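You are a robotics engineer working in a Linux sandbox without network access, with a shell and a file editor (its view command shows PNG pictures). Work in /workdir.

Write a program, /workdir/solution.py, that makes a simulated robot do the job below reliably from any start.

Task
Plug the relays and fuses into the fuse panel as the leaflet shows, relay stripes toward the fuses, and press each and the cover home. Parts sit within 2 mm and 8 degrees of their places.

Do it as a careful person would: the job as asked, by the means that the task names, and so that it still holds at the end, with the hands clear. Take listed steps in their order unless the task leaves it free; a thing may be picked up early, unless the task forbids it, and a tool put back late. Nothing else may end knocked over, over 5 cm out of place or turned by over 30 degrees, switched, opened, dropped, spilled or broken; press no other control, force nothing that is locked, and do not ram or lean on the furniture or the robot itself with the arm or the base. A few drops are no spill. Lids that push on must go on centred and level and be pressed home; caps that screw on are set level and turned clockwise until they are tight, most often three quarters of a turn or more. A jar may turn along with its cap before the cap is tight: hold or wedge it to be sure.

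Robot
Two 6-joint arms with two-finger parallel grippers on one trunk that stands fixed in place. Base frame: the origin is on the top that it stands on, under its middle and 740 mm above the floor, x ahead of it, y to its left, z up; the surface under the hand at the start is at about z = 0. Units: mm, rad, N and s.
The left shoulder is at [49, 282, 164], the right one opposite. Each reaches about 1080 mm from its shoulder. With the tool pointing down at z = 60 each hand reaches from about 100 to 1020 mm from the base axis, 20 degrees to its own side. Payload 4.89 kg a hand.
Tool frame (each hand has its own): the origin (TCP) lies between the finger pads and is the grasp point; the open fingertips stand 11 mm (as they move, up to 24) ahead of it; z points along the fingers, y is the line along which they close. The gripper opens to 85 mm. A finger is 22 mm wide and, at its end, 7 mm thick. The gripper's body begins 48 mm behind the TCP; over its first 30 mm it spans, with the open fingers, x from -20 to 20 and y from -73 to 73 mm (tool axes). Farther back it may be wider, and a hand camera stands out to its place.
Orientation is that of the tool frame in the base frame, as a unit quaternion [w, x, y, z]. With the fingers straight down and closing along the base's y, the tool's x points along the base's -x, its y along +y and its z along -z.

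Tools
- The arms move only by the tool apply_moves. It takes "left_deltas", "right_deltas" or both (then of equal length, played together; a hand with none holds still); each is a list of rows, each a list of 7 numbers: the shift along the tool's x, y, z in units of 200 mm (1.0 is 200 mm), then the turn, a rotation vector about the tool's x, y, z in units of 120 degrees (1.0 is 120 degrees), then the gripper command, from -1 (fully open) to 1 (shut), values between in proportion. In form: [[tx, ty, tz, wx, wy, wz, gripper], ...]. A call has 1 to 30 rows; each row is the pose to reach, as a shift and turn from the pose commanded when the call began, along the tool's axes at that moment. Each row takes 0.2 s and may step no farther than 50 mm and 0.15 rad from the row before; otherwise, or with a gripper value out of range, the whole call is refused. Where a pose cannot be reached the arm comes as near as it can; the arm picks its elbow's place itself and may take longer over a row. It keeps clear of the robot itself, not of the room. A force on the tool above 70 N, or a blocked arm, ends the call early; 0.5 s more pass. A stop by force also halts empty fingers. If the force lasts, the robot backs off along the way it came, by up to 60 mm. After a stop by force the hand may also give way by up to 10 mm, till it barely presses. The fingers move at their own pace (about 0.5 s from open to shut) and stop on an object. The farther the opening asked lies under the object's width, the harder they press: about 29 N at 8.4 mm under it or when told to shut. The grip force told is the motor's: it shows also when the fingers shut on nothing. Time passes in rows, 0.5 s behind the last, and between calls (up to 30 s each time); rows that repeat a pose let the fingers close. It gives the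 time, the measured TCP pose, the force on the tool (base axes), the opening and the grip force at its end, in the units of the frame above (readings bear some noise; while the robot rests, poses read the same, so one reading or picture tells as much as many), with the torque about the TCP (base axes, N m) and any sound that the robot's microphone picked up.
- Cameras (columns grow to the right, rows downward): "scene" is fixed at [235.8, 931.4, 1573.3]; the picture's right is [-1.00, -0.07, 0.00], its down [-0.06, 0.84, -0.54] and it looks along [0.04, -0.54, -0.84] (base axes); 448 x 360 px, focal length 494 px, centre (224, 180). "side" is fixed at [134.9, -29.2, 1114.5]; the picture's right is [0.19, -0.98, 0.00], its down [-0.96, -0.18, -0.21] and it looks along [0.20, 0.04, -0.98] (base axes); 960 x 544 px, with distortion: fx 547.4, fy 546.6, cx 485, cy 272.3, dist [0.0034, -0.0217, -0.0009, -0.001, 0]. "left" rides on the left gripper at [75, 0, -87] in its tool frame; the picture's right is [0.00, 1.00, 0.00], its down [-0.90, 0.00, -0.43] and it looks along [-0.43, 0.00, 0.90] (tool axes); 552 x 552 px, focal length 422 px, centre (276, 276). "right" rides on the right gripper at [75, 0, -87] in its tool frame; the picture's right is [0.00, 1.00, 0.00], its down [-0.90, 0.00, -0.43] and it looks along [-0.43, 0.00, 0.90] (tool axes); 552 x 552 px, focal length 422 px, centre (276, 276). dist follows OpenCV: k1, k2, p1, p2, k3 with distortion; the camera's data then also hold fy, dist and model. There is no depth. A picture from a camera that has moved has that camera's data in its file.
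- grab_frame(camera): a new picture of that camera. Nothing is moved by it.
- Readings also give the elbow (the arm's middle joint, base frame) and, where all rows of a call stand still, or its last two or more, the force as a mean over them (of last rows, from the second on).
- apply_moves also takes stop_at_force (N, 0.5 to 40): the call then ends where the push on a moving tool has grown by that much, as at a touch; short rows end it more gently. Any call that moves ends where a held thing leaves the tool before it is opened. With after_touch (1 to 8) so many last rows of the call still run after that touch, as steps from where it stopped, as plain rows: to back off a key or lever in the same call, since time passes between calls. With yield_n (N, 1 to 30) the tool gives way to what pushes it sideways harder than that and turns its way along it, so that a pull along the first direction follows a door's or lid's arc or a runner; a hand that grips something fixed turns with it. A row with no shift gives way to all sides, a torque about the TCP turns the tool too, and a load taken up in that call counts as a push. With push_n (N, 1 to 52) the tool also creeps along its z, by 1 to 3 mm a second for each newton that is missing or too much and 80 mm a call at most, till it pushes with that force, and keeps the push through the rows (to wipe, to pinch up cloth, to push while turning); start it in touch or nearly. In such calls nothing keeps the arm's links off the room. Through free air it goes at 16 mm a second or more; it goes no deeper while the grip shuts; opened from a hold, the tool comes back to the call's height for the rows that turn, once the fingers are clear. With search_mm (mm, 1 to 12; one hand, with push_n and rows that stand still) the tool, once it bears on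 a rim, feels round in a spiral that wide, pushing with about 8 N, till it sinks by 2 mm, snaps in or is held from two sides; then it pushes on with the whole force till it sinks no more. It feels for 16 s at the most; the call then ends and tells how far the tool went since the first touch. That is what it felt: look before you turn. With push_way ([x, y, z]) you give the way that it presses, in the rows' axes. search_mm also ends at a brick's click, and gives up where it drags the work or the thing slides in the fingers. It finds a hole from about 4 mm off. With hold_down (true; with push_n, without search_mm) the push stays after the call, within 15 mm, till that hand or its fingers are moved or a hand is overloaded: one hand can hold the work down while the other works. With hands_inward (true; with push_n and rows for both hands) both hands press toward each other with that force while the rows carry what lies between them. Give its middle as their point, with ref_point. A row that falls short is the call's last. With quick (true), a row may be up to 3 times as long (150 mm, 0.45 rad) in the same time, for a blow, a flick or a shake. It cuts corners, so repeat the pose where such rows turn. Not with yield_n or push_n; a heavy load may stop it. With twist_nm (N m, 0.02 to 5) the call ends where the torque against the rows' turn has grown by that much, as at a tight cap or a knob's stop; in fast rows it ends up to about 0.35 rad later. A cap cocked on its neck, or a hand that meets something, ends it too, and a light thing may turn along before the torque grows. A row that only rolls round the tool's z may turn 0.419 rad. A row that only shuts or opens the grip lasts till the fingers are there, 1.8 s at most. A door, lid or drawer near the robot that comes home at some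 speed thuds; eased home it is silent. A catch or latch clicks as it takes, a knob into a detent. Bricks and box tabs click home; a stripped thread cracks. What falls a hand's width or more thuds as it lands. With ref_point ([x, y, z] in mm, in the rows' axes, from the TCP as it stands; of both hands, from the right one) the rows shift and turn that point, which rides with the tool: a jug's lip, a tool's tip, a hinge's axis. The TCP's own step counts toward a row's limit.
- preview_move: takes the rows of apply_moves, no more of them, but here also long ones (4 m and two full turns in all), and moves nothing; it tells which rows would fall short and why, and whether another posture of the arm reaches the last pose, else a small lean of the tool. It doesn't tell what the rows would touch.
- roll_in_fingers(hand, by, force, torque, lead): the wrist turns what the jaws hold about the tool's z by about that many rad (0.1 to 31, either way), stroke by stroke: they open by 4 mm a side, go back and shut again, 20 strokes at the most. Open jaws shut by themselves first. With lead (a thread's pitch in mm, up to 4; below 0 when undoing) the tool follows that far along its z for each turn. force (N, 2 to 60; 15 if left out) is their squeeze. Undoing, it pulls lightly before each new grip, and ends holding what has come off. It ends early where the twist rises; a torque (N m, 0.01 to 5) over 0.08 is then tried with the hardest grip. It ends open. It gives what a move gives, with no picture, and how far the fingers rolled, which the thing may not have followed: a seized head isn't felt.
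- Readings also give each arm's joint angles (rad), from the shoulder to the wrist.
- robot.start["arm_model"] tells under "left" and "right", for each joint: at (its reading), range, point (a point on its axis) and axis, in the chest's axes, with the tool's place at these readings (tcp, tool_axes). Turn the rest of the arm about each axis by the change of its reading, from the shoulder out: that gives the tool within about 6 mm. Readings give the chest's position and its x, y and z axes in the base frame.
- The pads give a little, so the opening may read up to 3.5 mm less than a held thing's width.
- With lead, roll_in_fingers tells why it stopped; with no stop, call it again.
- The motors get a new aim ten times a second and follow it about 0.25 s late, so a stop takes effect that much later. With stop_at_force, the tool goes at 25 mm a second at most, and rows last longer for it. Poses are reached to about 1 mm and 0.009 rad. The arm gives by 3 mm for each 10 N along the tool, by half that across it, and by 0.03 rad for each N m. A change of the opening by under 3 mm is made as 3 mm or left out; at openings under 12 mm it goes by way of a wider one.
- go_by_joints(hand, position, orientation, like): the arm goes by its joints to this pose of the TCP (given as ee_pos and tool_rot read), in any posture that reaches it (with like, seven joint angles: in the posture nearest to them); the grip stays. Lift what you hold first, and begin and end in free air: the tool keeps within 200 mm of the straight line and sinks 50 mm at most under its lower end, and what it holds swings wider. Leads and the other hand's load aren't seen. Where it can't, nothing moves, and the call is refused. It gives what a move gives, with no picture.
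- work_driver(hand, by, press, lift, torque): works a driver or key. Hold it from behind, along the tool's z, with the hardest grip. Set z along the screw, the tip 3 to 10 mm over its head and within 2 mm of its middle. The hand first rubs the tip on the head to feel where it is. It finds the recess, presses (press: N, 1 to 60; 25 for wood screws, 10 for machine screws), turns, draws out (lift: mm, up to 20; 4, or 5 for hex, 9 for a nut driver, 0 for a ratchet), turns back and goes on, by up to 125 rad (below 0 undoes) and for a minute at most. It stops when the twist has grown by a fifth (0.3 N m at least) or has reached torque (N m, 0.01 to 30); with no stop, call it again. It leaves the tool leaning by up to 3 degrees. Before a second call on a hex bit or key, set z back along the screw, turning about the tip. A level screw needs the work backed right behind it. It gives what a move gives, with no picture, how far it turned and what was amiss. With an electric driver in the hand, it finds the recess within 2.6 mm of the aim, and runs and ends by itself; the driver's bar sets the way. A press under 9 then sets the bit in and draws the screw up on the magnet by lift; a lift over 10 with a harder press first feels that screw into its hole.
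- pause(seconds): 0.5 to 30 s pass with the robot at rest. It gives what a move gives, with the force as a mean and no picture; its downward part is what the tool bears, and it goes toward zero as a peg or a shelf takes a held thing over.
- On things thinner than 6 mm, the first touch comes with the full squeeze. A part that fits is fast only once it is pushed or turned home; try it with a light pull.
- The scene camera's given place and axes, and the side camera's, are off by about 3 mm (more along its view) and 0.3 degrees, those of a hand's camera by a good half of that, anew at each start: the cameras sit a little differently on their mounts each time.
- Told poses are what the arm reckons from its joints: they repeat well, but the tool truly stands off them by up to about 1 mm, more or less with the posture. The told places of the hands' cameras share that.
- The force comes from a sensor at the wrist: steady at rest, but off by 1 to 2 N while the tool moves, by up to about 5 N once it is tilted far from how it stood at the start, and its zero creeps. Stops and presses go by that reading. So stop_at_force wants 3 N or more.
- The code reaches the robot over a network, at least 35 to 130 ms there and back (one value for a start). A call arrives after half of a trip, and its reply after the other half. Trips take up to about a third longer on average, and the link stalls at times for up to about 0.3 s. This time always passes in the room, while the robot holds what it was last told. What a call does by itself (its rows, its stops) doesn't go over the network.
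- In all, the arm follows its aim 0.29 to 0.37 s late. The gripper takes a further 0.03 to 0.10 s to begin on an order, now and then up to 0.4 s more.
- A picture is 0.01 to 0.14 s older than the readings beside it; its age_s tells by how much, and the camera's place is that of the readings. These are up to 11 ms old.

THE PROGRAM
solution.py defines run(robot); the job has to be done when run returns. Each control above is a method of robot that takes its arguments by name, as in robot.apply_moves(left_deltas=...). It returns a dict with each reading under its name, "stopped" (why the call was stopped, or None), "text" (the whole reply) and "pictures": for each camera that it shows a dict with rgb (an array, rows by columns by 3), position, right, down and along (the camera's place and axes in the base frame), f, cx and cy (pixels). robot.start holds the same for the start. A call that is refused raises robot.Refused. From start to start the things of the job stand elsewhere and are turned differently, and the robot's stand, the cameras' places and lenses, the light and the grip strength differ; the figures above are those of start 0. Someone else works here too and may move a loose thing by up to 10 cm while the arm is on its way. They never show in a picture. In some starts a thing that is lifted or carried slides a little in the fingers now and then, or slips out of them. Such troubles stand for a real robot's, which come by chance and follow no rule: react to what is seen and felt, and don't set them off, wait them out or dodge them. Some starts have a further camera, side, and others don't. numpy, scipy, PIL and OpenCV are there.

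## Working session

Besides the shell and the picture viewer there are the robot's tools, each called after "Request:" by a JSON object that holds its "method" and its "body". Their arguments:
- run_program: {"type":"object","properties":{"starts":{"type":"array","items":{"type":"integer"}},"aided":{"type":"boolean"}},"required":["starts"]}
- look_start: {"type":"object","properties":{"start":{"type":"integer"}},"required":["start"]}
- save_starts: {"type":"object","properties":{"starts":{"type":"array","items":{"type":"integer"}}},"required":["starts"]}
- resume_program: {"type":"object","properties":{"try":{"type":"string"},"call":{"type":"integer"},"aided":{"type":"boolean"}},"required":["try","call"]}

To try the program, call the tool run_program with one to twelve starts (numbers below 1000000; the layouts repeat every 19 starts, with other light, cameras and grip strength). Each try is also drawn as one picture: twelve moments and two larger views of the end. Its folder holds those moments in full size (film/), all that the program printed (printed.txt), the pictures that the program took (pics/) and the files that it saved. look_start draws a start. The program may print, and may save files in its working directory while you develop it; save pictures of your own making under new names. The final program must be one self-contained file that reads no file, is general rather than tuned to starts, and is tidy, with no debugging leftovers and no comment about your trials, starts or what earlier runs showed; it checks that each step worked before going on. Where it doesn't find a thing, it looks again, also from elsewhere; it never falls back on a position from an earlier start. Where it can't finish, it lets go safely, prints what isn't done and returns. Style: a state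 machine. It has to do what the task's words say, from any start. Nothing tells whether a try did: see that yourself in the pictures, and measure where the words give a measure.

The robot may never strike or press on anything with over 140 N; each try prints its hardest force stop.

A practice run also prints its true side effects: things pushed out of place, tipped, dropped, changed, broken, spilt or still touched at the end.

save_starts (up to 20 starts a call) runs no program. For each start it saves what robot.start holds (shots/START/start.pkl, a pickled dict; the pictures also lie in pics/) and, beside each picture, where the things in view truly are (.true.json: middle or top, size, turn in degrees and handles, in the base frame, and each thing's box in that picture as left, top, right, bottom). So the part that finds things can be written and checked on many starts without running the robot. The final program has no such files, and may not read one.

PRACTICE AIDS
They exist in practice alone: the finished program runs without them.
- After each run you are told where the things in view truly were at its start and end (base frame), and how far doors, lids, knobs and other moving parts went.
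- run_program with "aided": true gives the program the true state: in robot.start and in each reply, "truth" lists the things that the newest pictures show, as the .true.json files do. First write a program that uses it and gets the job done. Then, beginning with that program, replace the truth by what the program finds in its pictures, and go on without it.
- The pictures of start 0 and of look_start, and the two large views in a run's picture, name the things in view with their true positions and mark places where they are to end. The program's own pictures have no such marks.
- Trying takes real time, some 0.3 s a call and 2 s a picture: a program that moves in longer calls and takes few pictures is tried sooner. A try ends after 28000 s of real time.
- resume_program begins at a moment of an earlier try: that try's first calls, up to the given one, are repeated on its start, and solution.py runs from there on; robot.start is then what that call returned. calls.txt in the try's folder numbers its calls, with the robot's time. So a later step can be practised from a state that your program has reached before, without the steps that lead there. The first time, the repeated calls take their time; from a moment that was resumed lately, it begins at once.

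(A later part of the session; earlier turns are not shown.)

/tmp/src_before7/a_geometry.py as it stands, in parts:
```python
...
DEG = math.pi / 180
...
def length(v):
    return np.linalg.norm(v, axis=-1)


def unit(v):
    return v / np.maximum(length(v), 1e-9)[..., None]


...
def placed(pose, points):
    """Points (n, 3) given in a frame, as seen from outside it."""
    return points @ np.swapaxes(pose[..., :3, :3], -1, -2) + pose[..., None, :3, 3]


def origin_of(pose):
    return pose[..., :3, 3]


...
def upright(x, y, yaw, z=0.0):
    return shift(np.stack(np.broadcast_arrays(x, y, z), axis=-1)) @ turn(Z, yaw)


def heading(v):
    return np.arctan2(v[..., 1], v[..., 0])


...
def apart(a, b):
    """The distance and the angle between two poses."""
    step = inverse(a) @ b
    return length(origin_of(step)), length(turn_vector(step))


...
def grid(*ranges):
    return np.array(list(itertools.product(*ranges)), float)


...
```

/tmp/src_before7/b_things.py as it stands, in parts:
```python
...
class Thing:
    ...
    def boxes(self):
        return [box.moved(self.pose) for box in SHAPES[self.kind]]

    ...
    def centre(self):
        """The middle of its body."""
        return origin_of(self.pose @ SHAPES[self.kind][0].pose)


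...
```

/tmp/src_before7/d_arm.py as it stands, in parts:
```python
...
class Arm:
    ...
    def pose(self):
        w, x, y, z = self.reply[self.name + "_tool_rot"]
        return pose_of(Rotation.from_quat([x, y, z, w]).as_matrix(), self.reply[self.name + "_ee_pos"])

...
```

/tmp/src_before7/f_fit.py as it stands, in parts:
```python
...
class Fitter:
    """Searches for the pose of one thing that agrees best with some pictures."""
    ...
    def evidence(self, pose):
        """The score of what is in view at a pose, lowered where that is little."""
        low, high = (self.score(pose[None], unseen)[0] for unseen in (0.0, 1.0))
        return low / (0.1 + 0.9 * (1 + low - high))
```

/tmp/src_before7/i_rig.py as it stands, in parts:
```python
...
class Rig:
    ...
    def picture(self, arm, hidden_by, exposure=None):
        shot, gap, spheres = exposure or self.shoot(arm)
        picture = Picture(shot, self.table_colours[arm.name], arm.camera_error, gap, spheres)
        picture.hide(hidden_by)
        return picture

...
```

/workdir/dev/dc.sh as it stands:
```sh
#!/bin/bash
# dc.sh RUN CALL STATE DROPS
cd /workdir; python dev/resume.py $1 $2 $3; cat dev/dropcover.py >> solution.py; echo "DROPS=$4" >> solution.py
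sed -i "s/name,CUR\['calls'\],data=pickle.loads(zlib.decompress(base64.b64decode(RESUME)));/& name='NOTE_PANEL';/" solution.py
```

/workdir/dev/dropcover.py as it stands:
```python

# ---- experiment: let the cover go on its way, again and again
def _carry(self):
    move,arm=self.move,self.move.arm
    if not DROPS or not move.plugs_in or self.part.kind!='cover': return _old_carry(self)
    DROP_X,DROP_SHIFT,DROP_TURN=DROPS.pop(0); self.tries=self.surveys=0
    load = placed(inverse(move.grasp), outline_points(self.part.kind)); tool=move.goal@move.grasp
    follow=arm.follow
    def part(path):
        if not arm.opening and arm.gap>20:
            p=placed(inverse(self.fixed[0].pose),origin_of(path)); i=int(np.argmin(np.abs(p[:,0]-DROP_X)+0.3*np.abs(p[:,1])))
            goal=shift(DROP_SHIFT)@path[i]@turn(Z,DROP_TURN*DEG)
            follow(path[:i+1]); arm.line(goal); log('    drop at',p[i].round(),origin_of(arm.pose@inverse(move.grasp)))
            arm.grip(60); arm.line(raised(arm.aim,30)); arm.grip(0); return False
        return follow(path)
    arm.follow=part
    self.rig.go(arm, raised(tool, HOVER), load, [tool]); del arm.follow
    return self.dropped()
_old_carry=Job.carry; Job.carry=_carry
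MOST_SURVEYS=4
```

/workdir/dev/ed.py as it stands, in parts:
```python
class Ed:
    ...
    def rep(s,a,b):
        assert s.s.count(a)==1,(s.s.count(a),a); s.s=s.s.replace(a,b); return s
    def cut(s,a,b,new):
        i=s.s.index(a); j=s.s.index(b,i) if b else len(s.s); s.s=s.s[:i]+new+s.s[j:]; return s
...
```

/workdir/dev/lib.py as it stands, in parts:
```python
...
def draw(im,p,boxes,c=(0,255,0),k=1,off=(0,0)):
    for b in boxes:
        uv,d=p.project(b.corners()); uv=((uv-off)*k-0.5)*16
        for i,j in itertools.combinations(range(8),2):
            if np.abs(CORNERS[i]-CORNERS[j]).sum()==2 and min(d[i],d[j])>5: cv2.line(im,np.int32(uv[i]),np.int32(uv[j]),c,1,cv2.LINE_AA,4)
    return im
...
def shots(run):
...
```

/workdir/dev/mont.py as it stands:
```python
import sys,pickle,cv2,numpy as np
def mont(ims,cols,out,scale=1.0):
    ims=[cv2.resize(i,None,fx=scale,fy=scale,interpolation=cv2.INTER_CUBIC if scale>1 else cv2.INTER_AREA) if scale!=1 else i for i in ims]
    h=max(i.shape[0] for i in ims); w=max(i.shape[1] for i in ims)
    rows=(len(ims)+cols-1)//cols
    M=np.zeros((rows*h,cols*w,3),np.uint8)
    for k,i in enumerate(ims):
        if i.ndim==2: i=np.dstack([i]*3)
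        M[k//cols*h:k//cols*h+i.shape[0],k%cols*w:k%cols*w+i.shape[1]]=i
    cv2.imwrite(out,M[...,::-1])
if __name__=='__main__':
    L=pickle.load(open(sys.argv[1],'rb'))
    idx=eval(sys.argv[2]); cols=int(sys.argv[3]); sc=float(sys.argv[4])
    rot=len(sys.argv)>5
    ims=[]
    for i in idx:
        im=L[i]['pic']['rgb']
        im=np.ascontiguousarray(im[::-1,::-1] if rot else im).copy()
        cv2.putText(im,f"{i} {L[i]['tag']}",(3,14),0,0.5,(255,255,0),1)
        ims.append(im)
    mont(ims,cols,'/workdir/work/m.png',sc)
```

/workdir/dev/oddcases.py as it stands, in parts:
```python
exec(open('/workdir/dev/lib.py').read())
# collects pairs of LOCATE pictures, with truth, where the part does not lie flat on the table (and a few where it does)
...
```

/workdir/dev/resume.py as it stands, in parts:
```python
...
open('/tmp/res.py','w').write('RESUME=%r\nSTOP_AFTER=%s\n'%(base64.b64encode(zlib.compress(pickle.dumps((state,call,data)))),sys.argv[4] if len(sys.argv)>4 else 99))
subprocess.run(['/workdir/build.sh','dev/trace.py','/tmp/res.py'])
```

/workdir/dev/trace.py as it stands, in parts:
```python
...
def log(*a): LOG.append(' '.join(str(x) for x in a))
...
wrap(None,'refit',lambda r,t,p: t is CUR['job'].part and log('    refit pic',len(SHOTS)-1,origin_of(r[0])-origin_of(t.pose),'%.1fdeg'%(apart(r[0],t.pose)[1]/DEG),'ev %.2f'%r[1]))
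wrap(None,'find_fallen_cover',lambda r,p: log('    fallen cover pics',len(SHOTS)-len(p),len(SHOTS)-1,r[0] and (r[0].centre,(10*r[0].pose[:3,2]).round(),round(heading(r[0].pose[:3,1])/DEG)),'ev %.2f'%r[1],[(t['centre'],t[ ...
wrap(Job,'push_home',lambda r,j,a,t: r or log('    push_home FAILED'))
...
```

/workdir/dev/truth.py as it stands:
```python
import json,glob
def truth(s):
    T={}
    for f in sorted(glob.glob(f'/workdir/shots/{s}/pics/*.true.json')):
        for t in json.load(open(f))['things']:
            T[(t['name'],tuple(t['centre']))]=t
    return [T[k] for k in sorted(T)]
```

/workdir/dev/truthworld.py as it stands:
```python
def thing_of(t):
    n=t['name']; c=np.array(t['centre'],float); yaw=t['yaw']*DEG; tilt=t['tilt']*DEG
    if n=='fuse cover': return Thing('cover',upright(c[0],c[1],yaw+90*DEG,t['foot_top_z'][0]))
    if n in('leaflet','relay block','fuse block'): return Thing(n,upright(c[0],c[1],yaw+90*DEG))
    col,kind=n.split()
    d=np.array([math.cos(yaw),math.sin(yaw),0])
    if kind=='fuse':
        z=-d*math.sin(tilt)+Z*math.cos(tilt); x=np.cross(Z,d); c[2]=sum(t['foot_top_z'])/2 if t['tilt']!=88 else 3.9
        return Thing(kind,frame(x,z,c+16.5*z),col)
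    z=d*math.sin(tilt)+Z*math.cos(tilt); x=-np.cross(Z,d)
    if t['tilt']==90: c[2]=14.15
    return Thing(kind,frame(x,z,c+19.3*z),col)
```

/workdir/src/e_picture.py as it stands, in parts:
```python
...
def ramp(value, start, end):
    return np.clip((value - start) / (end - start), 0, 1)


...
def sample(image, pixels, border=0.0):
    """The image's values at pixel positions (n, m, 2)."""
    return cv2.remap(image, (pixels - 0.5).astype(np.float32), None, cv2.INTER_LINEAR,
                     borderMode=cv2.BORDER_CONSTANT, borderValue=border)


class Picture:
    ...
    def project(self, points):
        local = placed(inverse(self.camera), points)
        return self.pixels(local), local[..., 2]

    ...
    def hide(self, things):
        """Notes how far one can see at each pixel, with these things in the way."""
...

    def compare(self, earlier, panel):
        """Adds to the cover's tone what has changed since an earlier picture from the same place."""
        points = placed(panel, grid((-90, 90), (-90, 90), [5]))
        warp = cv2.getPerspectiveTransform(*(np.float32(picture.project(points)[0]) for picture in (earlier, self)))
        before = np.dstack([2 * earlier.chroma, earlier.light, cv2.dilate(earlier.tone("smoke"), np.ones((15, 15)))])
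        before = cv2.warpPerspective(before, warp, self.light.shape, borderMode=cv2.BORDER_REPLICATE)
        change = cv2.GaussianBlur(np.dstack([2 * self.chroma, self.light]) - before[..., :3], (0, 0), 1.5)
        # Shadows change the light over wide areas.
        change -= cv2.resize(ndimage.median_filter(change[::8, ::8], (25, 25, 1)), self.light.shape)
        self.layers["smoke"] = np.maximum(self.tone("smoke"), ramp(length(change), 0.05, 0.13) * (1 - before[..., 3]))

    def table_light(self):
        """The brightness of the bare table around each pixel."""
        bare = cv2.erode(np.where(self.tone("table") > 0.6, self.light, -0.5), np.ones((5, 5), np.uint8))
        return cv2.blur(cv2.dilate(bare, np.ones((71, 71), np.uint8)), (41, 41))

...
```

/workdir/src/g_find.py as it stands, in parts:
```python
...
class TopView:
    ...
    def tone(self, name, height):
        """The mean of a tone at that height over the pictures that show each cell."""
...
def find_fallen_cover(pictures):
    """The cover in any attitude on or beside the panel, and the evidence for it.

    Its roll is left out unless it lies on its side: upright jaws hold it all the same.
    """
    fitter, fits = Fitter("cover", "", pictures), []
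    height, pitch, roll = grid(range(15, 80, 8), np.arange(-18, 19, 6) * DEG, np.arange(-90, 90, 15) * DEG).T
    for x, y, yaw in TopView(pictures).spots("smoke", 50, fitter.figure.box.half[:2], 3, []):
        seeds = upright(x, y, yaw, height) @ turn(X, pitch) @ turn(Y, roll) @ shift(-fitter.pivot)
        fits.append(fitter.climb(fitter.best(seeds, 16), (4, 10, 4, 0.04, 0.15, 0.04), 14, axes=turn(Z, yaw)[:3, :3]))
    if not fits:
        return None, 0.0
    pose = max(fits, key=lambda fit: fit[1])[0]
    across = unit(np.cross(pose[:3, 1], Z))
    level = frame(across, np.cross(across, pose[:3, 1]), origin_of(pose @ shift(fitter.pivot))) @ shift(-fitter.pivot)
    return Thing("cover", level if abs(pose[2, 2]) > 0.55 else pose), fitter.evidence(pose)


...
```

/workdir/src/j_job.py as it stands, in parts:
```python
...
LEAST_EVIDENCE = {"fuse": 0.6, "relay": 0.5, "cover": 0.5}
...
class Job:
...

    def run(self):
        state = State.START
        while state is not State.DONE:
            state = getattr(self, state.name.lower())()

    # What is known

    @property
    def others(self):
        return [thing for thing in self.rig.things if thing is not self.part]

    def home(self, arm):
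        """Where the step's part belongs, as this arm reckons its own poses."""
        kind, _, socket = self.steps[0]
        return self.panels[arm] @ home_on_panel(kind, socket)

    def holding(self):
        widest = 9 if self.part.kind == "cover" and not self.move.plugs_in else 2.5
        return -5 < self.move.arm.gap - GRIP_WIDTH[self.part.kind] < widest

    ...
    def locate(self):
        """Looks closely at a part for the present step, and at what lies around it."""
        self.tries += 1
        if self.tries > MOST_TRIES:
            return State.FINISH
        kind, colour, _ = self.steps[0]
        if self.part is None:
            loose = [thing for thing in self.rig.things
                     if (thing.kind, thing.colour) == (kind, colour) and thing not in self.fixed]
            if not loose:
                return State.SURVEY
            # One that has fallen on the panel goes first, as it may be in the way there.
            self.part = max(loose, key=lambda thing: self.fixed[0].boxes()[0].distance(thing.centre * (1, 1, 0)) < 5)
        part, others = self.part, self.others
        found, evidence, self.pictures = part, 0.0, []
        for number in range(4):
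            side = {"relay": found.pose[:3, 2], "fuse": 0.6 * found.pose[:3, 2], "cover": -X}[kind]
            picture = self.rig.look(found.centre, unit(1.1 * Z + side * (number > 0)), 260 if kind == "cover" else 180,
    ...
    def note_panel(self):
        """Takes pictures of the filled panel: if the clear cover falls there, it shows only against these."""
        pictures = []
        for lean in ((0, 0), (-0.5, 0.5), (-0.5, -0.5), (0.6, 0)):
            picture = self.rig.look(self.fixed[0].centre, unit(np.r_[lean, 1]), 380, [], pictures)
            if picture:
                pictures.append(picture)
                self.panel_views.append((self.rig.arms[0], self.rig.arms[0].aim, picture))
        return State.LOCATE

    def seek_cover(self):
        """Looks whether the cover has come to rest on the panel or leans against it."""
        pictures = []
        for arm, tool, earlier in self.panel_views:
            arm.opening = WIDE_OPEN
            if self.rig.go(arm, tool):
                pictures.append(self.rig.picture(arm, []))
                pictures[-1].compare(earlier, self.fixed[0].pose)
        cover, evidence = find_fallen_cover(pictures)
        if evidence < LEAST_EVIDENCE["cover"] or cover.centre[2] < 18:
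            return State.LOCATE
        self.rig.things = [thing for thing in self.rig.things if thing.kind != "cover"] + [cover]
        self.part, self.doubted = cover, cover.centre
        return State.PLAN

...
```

Request:
{"method": "resume_program", "body": {"try": "025_start222", "call": 864, "aided": true}}

```text
start 222: the program ran to its end; ended at 2503 s after 425 calls; force stops 0; side effects: none; picture: runs/031_start222/film.png
truly, at the start (base frame, mm): black relay middle [241.0, 229.0, 14.0], turned -177.0 degrees; blue relay middle [428.0, 575.0, 14.0], turned 121.0 degrees; black relay middle [271.0, 366.0, 14.0], turned 36.0 degrees; white relay middle [471.0, 358.0, 29.0], turned 141.0 degrees; blue relay middle [259.0, 146.0, 14.0], turned -94.0 degrees; green fuse middle [215.0, -15.0, 4.0], turned 98.0 degrees; yellow fuse middle [483.0, -196.0, 4.0], turned 2.0 degrees; red fuse middle [212.0, 90.0, 4.0], turned 72.0 degrees; green fuse middle [314.0, -20.0, 4.0], turned -175.0 degrees; orange fuse middle [515.0, -21.0, 4.0], turned 138.0 degrees; blue fuse middle [477.0, -144.0, 4.0], turned -55.0 degrees; yellow fuse middle [456.0, 83.0, 4.0], turned 160.0 degrees; orange fuse middle [449.0, -264.0, 4.0], turned 51.0 degrees; fuse cover middle [528.0, 174.0, 14.0], turned -79.0 degrees; relay block middle [473.0, 421.0, 11.0], turned -118.0 degrees; fuse block middle [370.0, -135.0, 11.0], turned -90.0 degrees
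truly, at the end (base frame, mm): black relay middle [404.0, 140.0, 34.0], turned -89.0 degrees; blue relay middle [404.0, 188.0, 34.0], turned -90.0 degrees; black relay middle [404.0, 236.0, 34.0], turned -89.0 degrees; white relay middle [404.0, 92.0, 34.0], turned -89.0 degrees; blue relay middle [404.0, 44.0, 34.0], turned -90.0 degrees; green fuse middle [340.0, 234.0, 31.0], turned -90.0 degrees; yellow fuse middle [340.0, 72.0, 31.0], turned 90.0 degrees; red fuse middle [340.0, 180.0, 31.0], turned -90.0 degrees; green fuse middle [340.0, 153.0, 31.0], turned -90.0 degrees; orange fuse middle [340.0, 45.0, 31.0], turned -90.0 degrees; blue fuse middle [340.0, 99.0, 31.0], turned -90.0 degrees; yellow fuse middle [340.0, 207.0, 31.0], turned -90.0 degrees; orange fuse middle [340.0, 126.0, 31.0], turned -90.0 degrees; fuse cover middle [337.0, 158.0, 62.0], turned -99.0 degrees
Not done: cover
lSKFlSKlSKlSKlSKlS t2503 r338
```

```bash
cd /workdir && grep -v -E "^(PLAN|APPROACH|PICK|CARRY|LOCATE|SEEK|SET_DOWN|SURVEY|DRAG)|refit|stock|go FAILED|plug lean|14. \] z .*ev 0.[67]" runs/031_start222/log.txt | cut -c1-170 | sed 's/  */ /g; s/array//g' | head -44
```

```text
NOTE_PANEL 13 #864 t0 r0
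 drop at [-29. 1. 85.] [405.1 150.9 91. ]
 fallen cover pics 21 24 (([412.4, 153.9, 46.3]), ([-0., 0., 10.]), 95) ev 0.53 [([406.0, 154.0, 54.0], -89.0, 7)]
 move left fetch lean 47 open 58.0 merit 0.45 to [510. 60. 0.]
 #986 l [510.4 140.5 24.4] F [ 0.4 -1.4 0.9] gap 42.4 4 stop 
 examine pic 27 [509.5 59.6 14. ] z [ 0. 0. 10.] ev 0.57 True
 drop at [-31. -0. 84.] [349.6 159. 96.6]
 fallen cover pics 43 46 (([352.2, 152. , 38.6]), ([ 1., 2., 10.]), -107) ev 0.44 [([337.0, 158.0, 62.0], -99.0, 0)]
 examine pic 47 [ 77.4 -352.6 14. ] z [ 0. 0. 10.] ev 0.29 True
 fallen cover pics 62 65 (([ 477.2, -212.7, 75.1]), ([ 2., -3., 9.]), 120) ev 0.31 [([337.0, 158.0, 62.0], -99.0, 0)]
 examine pic 66 [ 13.7 345. 14. ] z [ 0. 0. 10.] ev 0.23 False
 fallen cover pics 81 84 (([ 475.2, -198.3, 72.9]), ([ 2., -3., 9.]), 125) ev 0.31 [([337.0, 158.0, 62.0], -99.0, 0)]
 fallen cover pics 99 102 (([348.1, 150.2, 41.7]), ([-9., 3., 4.]), -104) ev 0.44 [([337.0, 158.0, 62.0], -99.0, 0)]
 examine pic 103 [ 13.4 355.5 14. ] z [ 0. 0. 10.] ev 0.13 False
FINISH 13 #1284 t2487 r334
```

```bash
cd /workdir && cat > dev/covercases.py <<'E'
exec(open('/workdir/dev/lib.py').read())
def cases():
    out=[]
    for run in sorted(glob.glob('/workdir/runs/0[2-9]*_start*')):
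        run=run.split('/')[-1]
        try: L=[l for l in open(f'/workdir/runs/{run}/log.txt') if 'fallen cover pics' in l]
        except OSError: continue
        last=None
        for l in L:
            a,b=map(int,l.split()[3:5]); tr=l[l.index('[(['):] if '[([' in l else None
            if tr!=last: out.append((run,a,b))
            last=tr
    return out
def load_case(run,a,b):
    S,pic=shots(run); refs=[i for i,s in enumerate(S) if s['state']=='NOTE_PANEL']; P=[]
    pan=[Thing(*t) for t in S[a]['things'] if t[0]=='panel'][0]
    for i in range(a,b+1):
        r=min(refs,key=lambda r:apart(S[r]['pose'],S[i]['pose'])[0]); p=pic(i,False); p.compare(pic(r,False),pan.pose); P.append(p)
    tr=[t for i in range(a,b+1) for t in S[i]['truth'] if 'cover' in t['name']]
    return P,tr and tr[0],[Thing(*t) for t in S[a]['things']]
E
cat > work/t2.py <<'E'
exec(open('/workdir/dev/covercases.py').read())
ims=[]
for c in (('031_start222',43,46),):
    P,tr,th=load_case(*c); pose=upright(*tr['centre'][:2],(tr['yaw']+90)*DEG,tr['centre'][2]-14); print(Fitter('cover','',P).evidence(pose))
    for p in P: ims.append(draw(p.rgb.copy(),p,Thing('cover',pose).boxes())[100:452,100:452])
    for p in P: ims.append(np.uint8(255*np.dstack([p.tone('smoke')]*3))[100:452,100:452])
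mont(ims,4,'work/m.png',1)
E
OMP_NUM_THREADS=1 python work/t2.py
```

```text
0.49358089538925326
```

View /workdir/work/m.png

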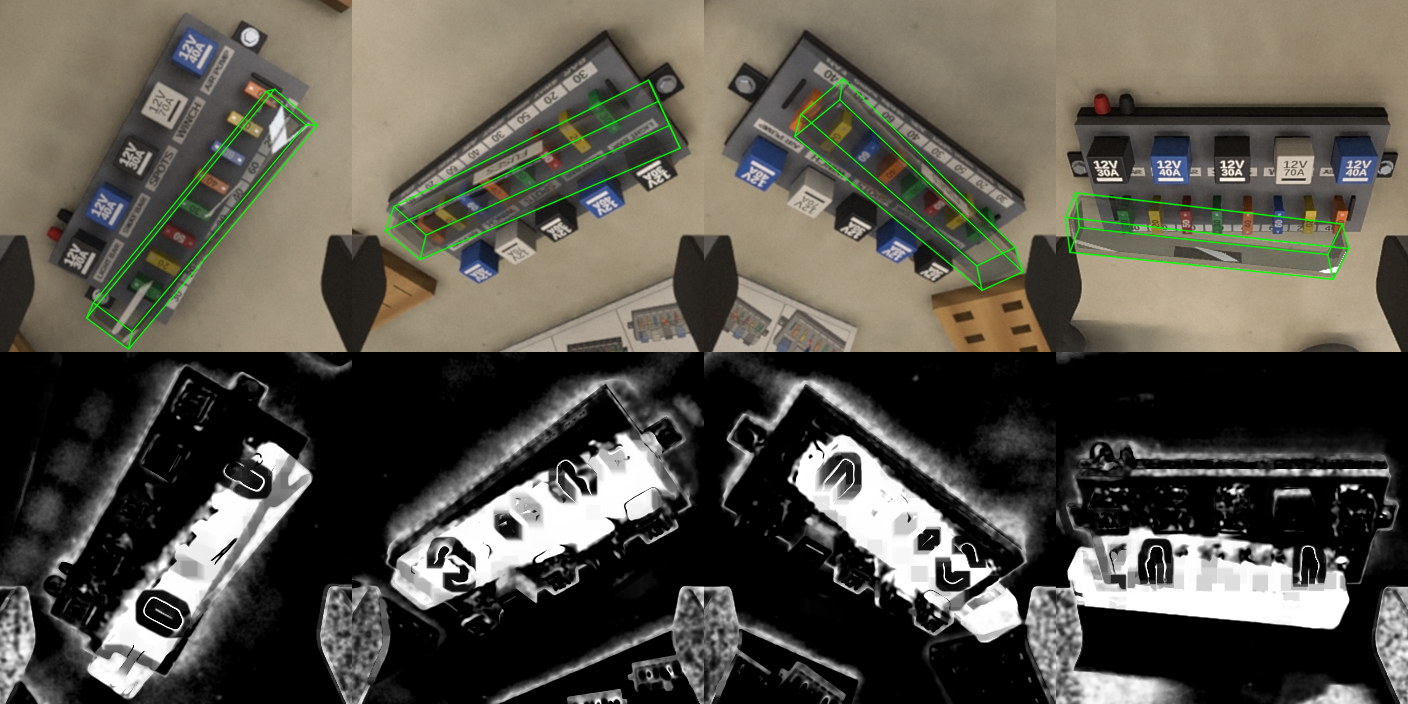

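```bash
cd /workdir && python - <<'E'
exec(open('dev/ed.py').read())
with Ed('src/e_picture.py') as e:
    e.cut('''    def compare(self, earlier, panel):''','''    def table_light(self):''','''    def subtract(self, earlier, panel):
        """Keeps only what has changed since an earlier picture from the same place, and takes it for the cover."""
        points = placed(panel, grid((-90, 90), (-90, 90), [5]))
        warp = cv2.getPerspectiveTransform(*(np.float32(picture.project(points)[0]) for picture in (earlier, self)))
        before = np.dstack([earlier.chroma, earlier.light, earlier.depth])
        before = cv2.warpPerspective(before, warp, self.light.shape)
        change = np.dstack([self.chroma, self.light]) - before[..., :3]
        # Shadows change the light over wide areas.
        change -= cv2.resize(ndimage.median_filter(change[::8, ::8], (25, 25, 1)), self.light.shape)
        self.chroma, self.light, self.depth = change[..., :2], change[..., 2], np.minimum(self.depth, before[..., 3])
        self.layers = {"smoke": np.float32(ramp(length(cv2.GaussianBlur(change, (0, 0), 1.2) * (2, 2, 1)), 0.07, 0.2))}

''')
with Ed('src/j_job.py') as e:
    e.rep("pictures[-1].compare(earlier","pictures[-1].subtract(earlier")
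    e.rep("380, [], pictures)","380, self.loose, pictures)")
    e.rep('''    def home(self, arm):''','''    @property
    def loose(self):
        return [thing for thing in self.rig.things if thing not in self.fixed]

    def home(self, arm):''')
    e.rep('''            loose = [thing for thing in self.rig.things
                     if (thing.kind, thing.colour) == (kind, colour) and thing not in self.fixed]
''','''            loose = [thing for thing in self.loose if (thing.kind, thing.colour) == (kind, colour)]
''')
with Ed('dev/covercases.py') as e:
    e.rep("p.compare(pic(r,False),pan.pose)","e=pic(r,False); e.hide([Thing(*t) for t in S[r]['things'] if t[0]=='cover']); p.subtract(e,pan.pose)")
E
sed -n '/def cut/,/^$/p' dev/ed.py | head; grep -n "def table_light" src/e_picture.py
cat > dev/evalcover.py <<'E'
exec(open('/workdir/dev/covercases.py').read())
for c in cases()[int(sys.argv[1])::2]:
    P,tr,th=load_case(*c); t0=time.time(); t,ev=find_fallen_cover(P)
    print(c,tr['centre'],tr['yaw'],tr['tilt'],'| miss',(t.centre-tr['centre']).round(),round((heading(t.pose[:3,1])/DEG-tr['yaw']+90)%180-90),'z',(10*t.pose[:3,2]).round(),'ev %.2f'%ev,'%.0fs'%(time.time()-t0),flush=True)
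E
export OMP_NUM_THREADS=1; python dev/evalcover.py 0 > work/o1.txt & python dev/evalcover.py 1 > work/o2.txt; wait; cat work/o1.txt work/o2.txt
```

```text
    def cut(s,a,b,new):
        i=s.s.index(a); j=s.s.index(b,i) if b else len(s.s); s.s=s.s[:i]+new+s.s[j:]; return s
    def __enter__(s): return s
    def __exit__(s,t,*a):
        if t is None: open(s.p,'w').write(s.s)
177:    def table_light(self):
('027_start219', 21, 24) [400.0, 45.0, 52.0] -3.0 26 | miss [ 1. -0. -1.] 0 z [ 0. -0. 10.] ev 0.60 2s
('028_start222', 21, 24) [340.0, 140.0, 41.0] -90.0 0 | miss [ 1.  0. -1.] 0 z [ 0.  0. 10.] ev 0.70 3s
('028_start222', 65, 68) [342.0, 136.0, 43.0] -90.0 1 | miss [ 0.  1. -1.] 0 z [-0. -0. 10.] ev 0.68 2s
('028_start222', 109, 112) [340.0, 140.0, 41.0] -90.0 0 | miss [ 1.  1. -0.] 0 z [ 0. -0. 10.] ev 0.71 3s
('028_start222', 151, 154) [339.0, 147.0, 43.0] -90.0 1 | miss [ 1.  0. -1.] 0 z [-0.  0. 10.] ev 0.70 3s
('029_start222', 41, 44) [337.0, 128.0, 40.0] -90.0 0 | miss [ 0. -0. -1.] 1 z [ 0. -0. 10.] ev 0.69 2s
('030_start222', 21, 24) [362.0, 139.0, 49.0] -90.0 34 | miss [0. 0. 1.] 0 z [ 0.  0. 10.] ev 0.66 2s
('030_start222', 64, 67) [372.0, 140.0, 47.0] -90.0 90 | miss [ 2.  0. -1.] 0 z [10. -0.  0.] ev 0.65 2s
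('031_start222', 21, 24) [406.0, 154.0, 54.0] -89.0 7 | miss [-0.  0.  0.] 0 z [-0.  1. 10.] ev 0.68 3s
('027_start219', 44, 47) [408.0, 38.0, 47.0] -4.0 16 | miss [-0.  0. -3.] 0 z [ 3. -0.  9.] ev 0.59 2s
('028_start222', 43, 46) [338.0, 138.0, 43.0] -90.0 1 | miss [ 1.  0. -1.] 0 z [ 0. -0. 10.] ev 0.69 2s
('028_start222', 87, 90) [341.0, 142.0, 43.0] -90.0 1 | miss [ 1.  1. -0.] 1 z [-0.  0. 10.] ev 0.70 2s
('028_start222', 129, 132) [340.0, 140.0, 41.0] -91.0 0 | miss [ 1.  1. -0.] 1 z [ 0.  0. 10.] ev 0.71 2s
('029_start222', 21, 24) [363.0, 141.0, 49.0] -90.0 34 | miss [-0. -2.  1.] 0 z [ 0. -0. 10.] ev 0.67 3s
('029_start222', 61, 64) [337.0, 132.0, 40.0] -90.0 0 | miss [ 0.  0. -2.] 0 z [-0.  0. 10.] ev 0.70 2s
('030_start222', 42, 45) [337.0, 140.0, 41.0] -90.0 0 | miss [ 1.  0. -0.] 0 z [ 0. -0. 10.] ev 0.71 2s
('030_start222', 84, 87) [369.0, 139.0, 47.0] -90.0 90 | miss [ 1.  1. -0.] 0 z [-10.  -0.   0.] ev 0.62 2s
('031_start222', 43, 46) [337.0, 158.0, 62.0] -99.0 0 | miss [ 0. -1. -1.] 0 z [-0. -0. 10.] ev 0.66 2s
```

```bash
cd /workdir && python - <<'E'
exec(open('dev/ed.py').read())
with Ed('src/g_find.py') as e:
    e.rep('''    """The cover in any attitude on or beside the panel, and the evidence for it.
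''','''    """The cover if it rests on the panel or beside it, though not flat on the table; or None.
''')
    e.rep('''    if not fits:
        return None, 0.0
    pose = max(fits, key=lambda fit: fit[1])[0]
    across =''','''    poses = [pose for pose, _ in fits if placed(pose, fitter.pivot[None])[0, 2] > 18]
    pose = max(poses, key=fitter.evidence, default=None)
    if pose is None or fitter.evidence(pose) < 0.5:
        return None
    across =''')
    e.rep('''level if abs(pose[2, 2]) > 0.55 else pose), fitter.evidence(pose)''','''level if abs(pose[2, 2]) > 0.55 else pose)''')
with Ed('src/j_job.py') as e:
    e.rep('''        cover, evidence = find_fallen_cover(pictures)
        if evidence < LEAST_EVIDENCE["cover"] or cover.centre[2] < 18:
''','''        cover = find_fallen_cover(pictures)
        if cover is None:
''')
with Ed('dev/trace.py') as e:
    e.rep("r[0] and (r[0].centre,(10*r[0].pose[:3,2]).round(),round(heading(r[0].pose[:3,1])/DEG)),'ev %.2f'%r[1],","r and (r.centre,(10*r.pose[:3,2]).round(),round(heading(r.pose[:3,1])/DEG)),")
E
sed -i 's/^MOST_SURVEYS=4/MOST_SURVEYS=3/' dev/dropcover.py; dev/dc.sh 025_start222 864 LOCATE "[(-30,(10,20,10),25),(-30,(110,0,5),30),(-30,(50,-60,5),60),(-30,(82,0,5),3),(-30,(100,0,5),0),(-30,(-25,0,0),0)]"
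```

```text
(no output)
```

Request:
{"method": "resume_program", "body": {"try": "025_start222", "call": 864, "aided": true}}

```text
start 222: the program ran to its end; ended at 2390 s after 365 calls; force stops 0; side effects: none; picture: runs/032_start222/film.png
truly, at the start (base frame, mm): black relay middle [241.0, 229.0, 14.0], turned -177.0 degrees; blue relay middle [428.0, 575.0, 14.0], turned 121.0 degrees; black relay middle [271.0, 366.0, 14.0], turned 36.0 degrees; white relay middle [471.0, 358.0, 29.0], turned 141.0 degrees; blue relay middle [259.0, 146.0, 14.0], turned -94.0 degrees; green fuse middle [215.0, -15.0, 4.0], turned 98.0 degrees; yellow fuse middle [483.0, -196.0, 4.0], turned 2.0 degrees; red fuse middle [212.0, 90.0, 4.0], turned 72.0 degrees; green fuse middle [314.0, -20.0, 4.0], turned -175.0 degrees; orange fuse middle [515.0, -21.0, 4.0], turned 138.0 degrees; blue fuse middle [477.0, -144.0, 4.0], turned -55.0 degrees; yellow fuse middle [456.0, 83.0, 4.0], turned 160.0 degrees; orange fuse middle [449.0, -264.0, 4.0], turned 51.0 degrees; fuse cover middle [528.0, 174.0, 14.0], turned -79.0 degrees; relay block middle [473.0, 421.0, 11.0], turned -118.0 degrees; fuse block middle [370.0, -135.0, 11.0], turned -90.0 degrees
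truly, at the end (base frame, mm): black relay middle [404.0, 140.0, 34.0], turned -89.0 degrees; blue relay middle [404.0, 188.0, 34.0], turned -90.0 degrees; black relay middle [404.0, 236.0, 34.0], turned -90.0 degrees; white relay middle [404.0, 92.0, 34.0], turned -89.0 degrees; blue relay middle [404.0, 44.0, 34.0], turned -90.0 degrees; green fuse middle [340.0, 234.0, 31.0], turned -90.0 degrees; yellow fuse middle [340.0, 72.0, 31.0], turned 90.0 degrees; red fuse middle [340.0, 180.0, 31.0], turned -90.0 degrees; green fuse middle [340.0, 153.0, 31.0], turned -90.0 degrees; orange fuse middle [340.0, 45.0, 31.0], turned -90.0 degrees; blue fuse middle [340.0, 99.0, 31.0], turned -90.0 degrees; yellow fuse middle [340.0, 208.0, 31.0], turned -90.0 degrees; orange fuse middle [340.0, 126.0, 31.0], turned -90.0 degrees; fuse cover middle [466.0, 101.0, 14.0], turned 88.0 degrees
Not done: cover
lSKlSKlSKDlSKlS t2390 r305
```

```bash
cd /workdir && grep -v -E "^(PLAN|APPROACH|PICK|CARRY|LOCATE|SEEK|SET_DOWN|SURVEY|DRAG)|refit|stock|go FAILED|plug lean|14. \] z .*ev 0.[67]" runs/032_start222/log.txt | cut -c1-170 | sed 's/  */ /g; s/array//g' | head -44
```

```text
NOTE_PANEL 13 #864 t0 r0
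 drop at [-29. 0. 85.] [350.6 160.3 96.3]
 fallen cover pics 21 24 None [([212.0, 157.0, 14.0], -96.0, 180)]
 drop at [-29. 2. 109.] [451.5 140.2 115.4]
 fallen cover pics 42 45 None [([466.0, 101.0, 14.0], 88.0, 180)]
 examine pic 46 [463.5 100.3 14. ] z [ 0. 0. 10.] ev 0.44 False
 examine pic 47 [465.9 102.2 14. ] z [ 0. 0. 10.] ev 0.47 False
 examine pic 48 [466. 101.9 14. ] z [ 0. 0. 10.] ev 0.46 False
 examine pic 49 [466.5 101.8 14. ] z [ 0. 0. 10.] ev 0.48 False
 fallen cover pics 64 67 (([524.4, 176.2, 18.2]), ([-8., -1., 5.]), 100) [([466.0, 101.0, 14.0], 88.0, 180)]
 move right drag lean 0 open 0.0 merit 0.00 to [501.6 184.3 10.7]
 examine pic 69 [536.4 180.8 14. ] z [ 0. 0. 10.] ev 0.26 False
 fallen cover pics 84 87 None [([466.0, 101.0, 14.0], 88.0, 180)]
 examine pic 88 [465.3 100.2 14. ] z [ 0. 0. 10.] ev 0.47 False
 examine pic 89 [465.8 101.3 14. ] z [ 0. 0. 10.] ev 0.47 False
 examine pic 90 [465.9 101.1 14. ] z [ 0. 0. 10.] ev 0.46 False
 examine pic 91 [466.7 101.9 14. ] z [ 0. 0. 10.] ev 0.48 False
FINISH 13 #1225 t2380 r302
```

```bash
cd /workdir && cat > work/t2.py <<'E'
exec(open('/workdir/dev/lib.py').read())
def stat(p,pose):
    side=np.sign((p.eye-origin_of(pose))@pose[:3,0]); out=[]
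    for sx in (side,-side):
        pts=placed(pose,grid([21*sx],np.r_[np.arange(-100,-44,5),np.arange(45,101,5)],(9,14,19)))[None]
        out.append(np.median(sample(p.light,p.project(pts)[0])))
    return out[0]-out[1], abs(unit(p.eye-origin_of(pose))@pose[:3,0])
R=[]; ims=[]
for run in sorted(glob.glob('/workdir/runs/0[23]*_start*/shots.pkl')):
    run=run.split('/')[-2]; S,pic=shots(run)
    for i,s in enumerate(S):
        if s['state']=='LOCATE' and s['part'] and s['part'][0]=='cover' and s['truth']:
            tr=[t for t in s['truth'] if 'cover' in t['name']]
            if not tr or tr[0]['centre'][2]>15: continue
            tr=tr[0]; pose=upright(*tr['centre'][:2],(tr['yaw']+90)*DEG); p=pic(i)
            if length(origin_of(pose)-origin_of(s['part'][1]))>30: continue
            d,a=stat(p,pose); R.append((tr['tilt'],round(a,2),round(float(d),2)))
            if tr['tilt']>90 and len(ims)<3 or (len(ims)==3 and a>0.4 and 0): ims.append(p.rgb)
            if tr['tilt']<90 and a>0.5: up=p.rgb
R=np.array(R)
for t in (0,180):
    for lo,hi in ((0,0.3),(0.3,0.5),(0.5,1)):
        v=R[(abs(R[:,0]-t)<20)&(R[:,1]>=lo)&(R[:,1]<hi),2]; print(t,lo,len(v),np.percentile(v,[0,10,50,90,100]) if len(v) else '')
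mont(ims+[up],4,'work/m.png',0.65)
E
OMP_NUM_THREADS=1 python work/t2.py
```

```text
0 0 45 [-0.17 -0.13  0.15  0.35  0.59]
0 0.3 4 [0.06 0.07 0.11 0.17 0.18]
0 0.5 38 [-0.15 -0.01  0.04  0.09  0.1 ]
180 0 5 [0.1  0.12 0.16 0.27 0.27]
180 0.3 0 
180 0.5 5 [-0.32 -0.3  -0.23 -0.2  -0.19]
```

View /workdir/work/m.png

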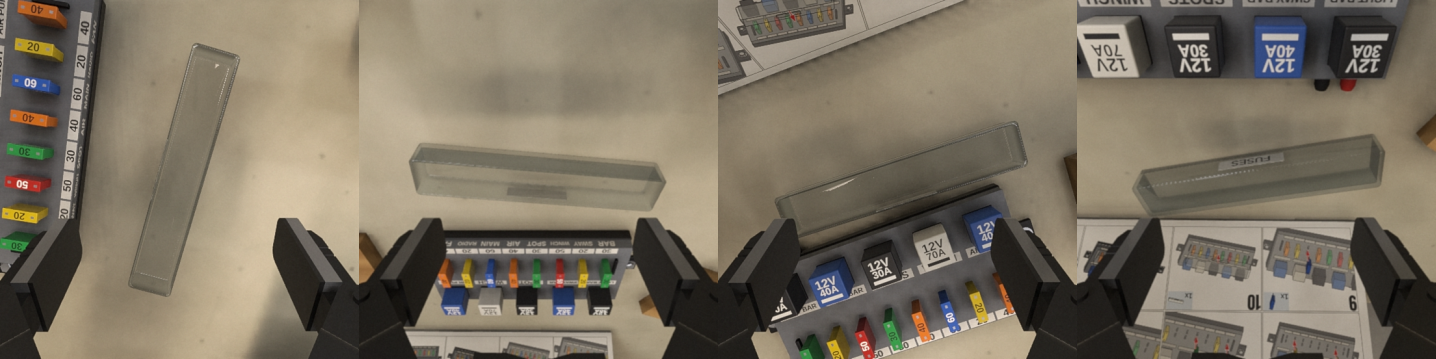

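```bash
cd /workdir; ls; ls src dev; wc -l src/*.py; cat build.sh
```

```text
build.sh
dev
pics
runs
shots
solution.py
src
start0
work
dev:
base0.py
brief.sh
collect.py
covercases.py
dc.sh
dragstats.py
dropcover.py
e1.py
e2.py
e3.py
e4.py
e5.py
e6.py
e7.py
ed.py
evalclose.py
evalcover.py
evaldrop.py
evalhand.py
evalnear.py
evalodd.py
evalplan.py
evalslide.py
evalslide2.py
evalsurvey.py
exp0.py
fake.py
fromsnap.py
geo.py
heldfit.py
inhand.py
kin0.py
letgostats.py
lib.py
mont.py
oddcases.py
pics.py
plugstats.py
prev.py
reexam.py
resume.py
resurvey.py
show.sh
sidetones.py
stopstats.py
trace.py
truth.py
truthworld.py

src:
a_geometry.py
b_things.py
c_body.py
d_arm.py
e_picture.py
f_fit.py
g_find.py
h_plan.py
i_rig.py
j_job.py
   137 src/a_geometry.py
   100 src/b_things.py
   245 src/c_body.py
    91 src/d_arm.py
   192 src/e_picture.py
   163 src/f_fit.py
   314 src/g_find.py
   251 src/h_plan.py
   137 src/i_rig.py
   448 src/j_job.py
  2078 total
#!/bin/bash
# usage: build.sh [extra dev files]  -> solution.py
cd /workdir
cat src/[a-z]_*.py "$@" > solution.py
python3 -c "import ast;ast.parse(open('/workdir/solution.py').read())"
```

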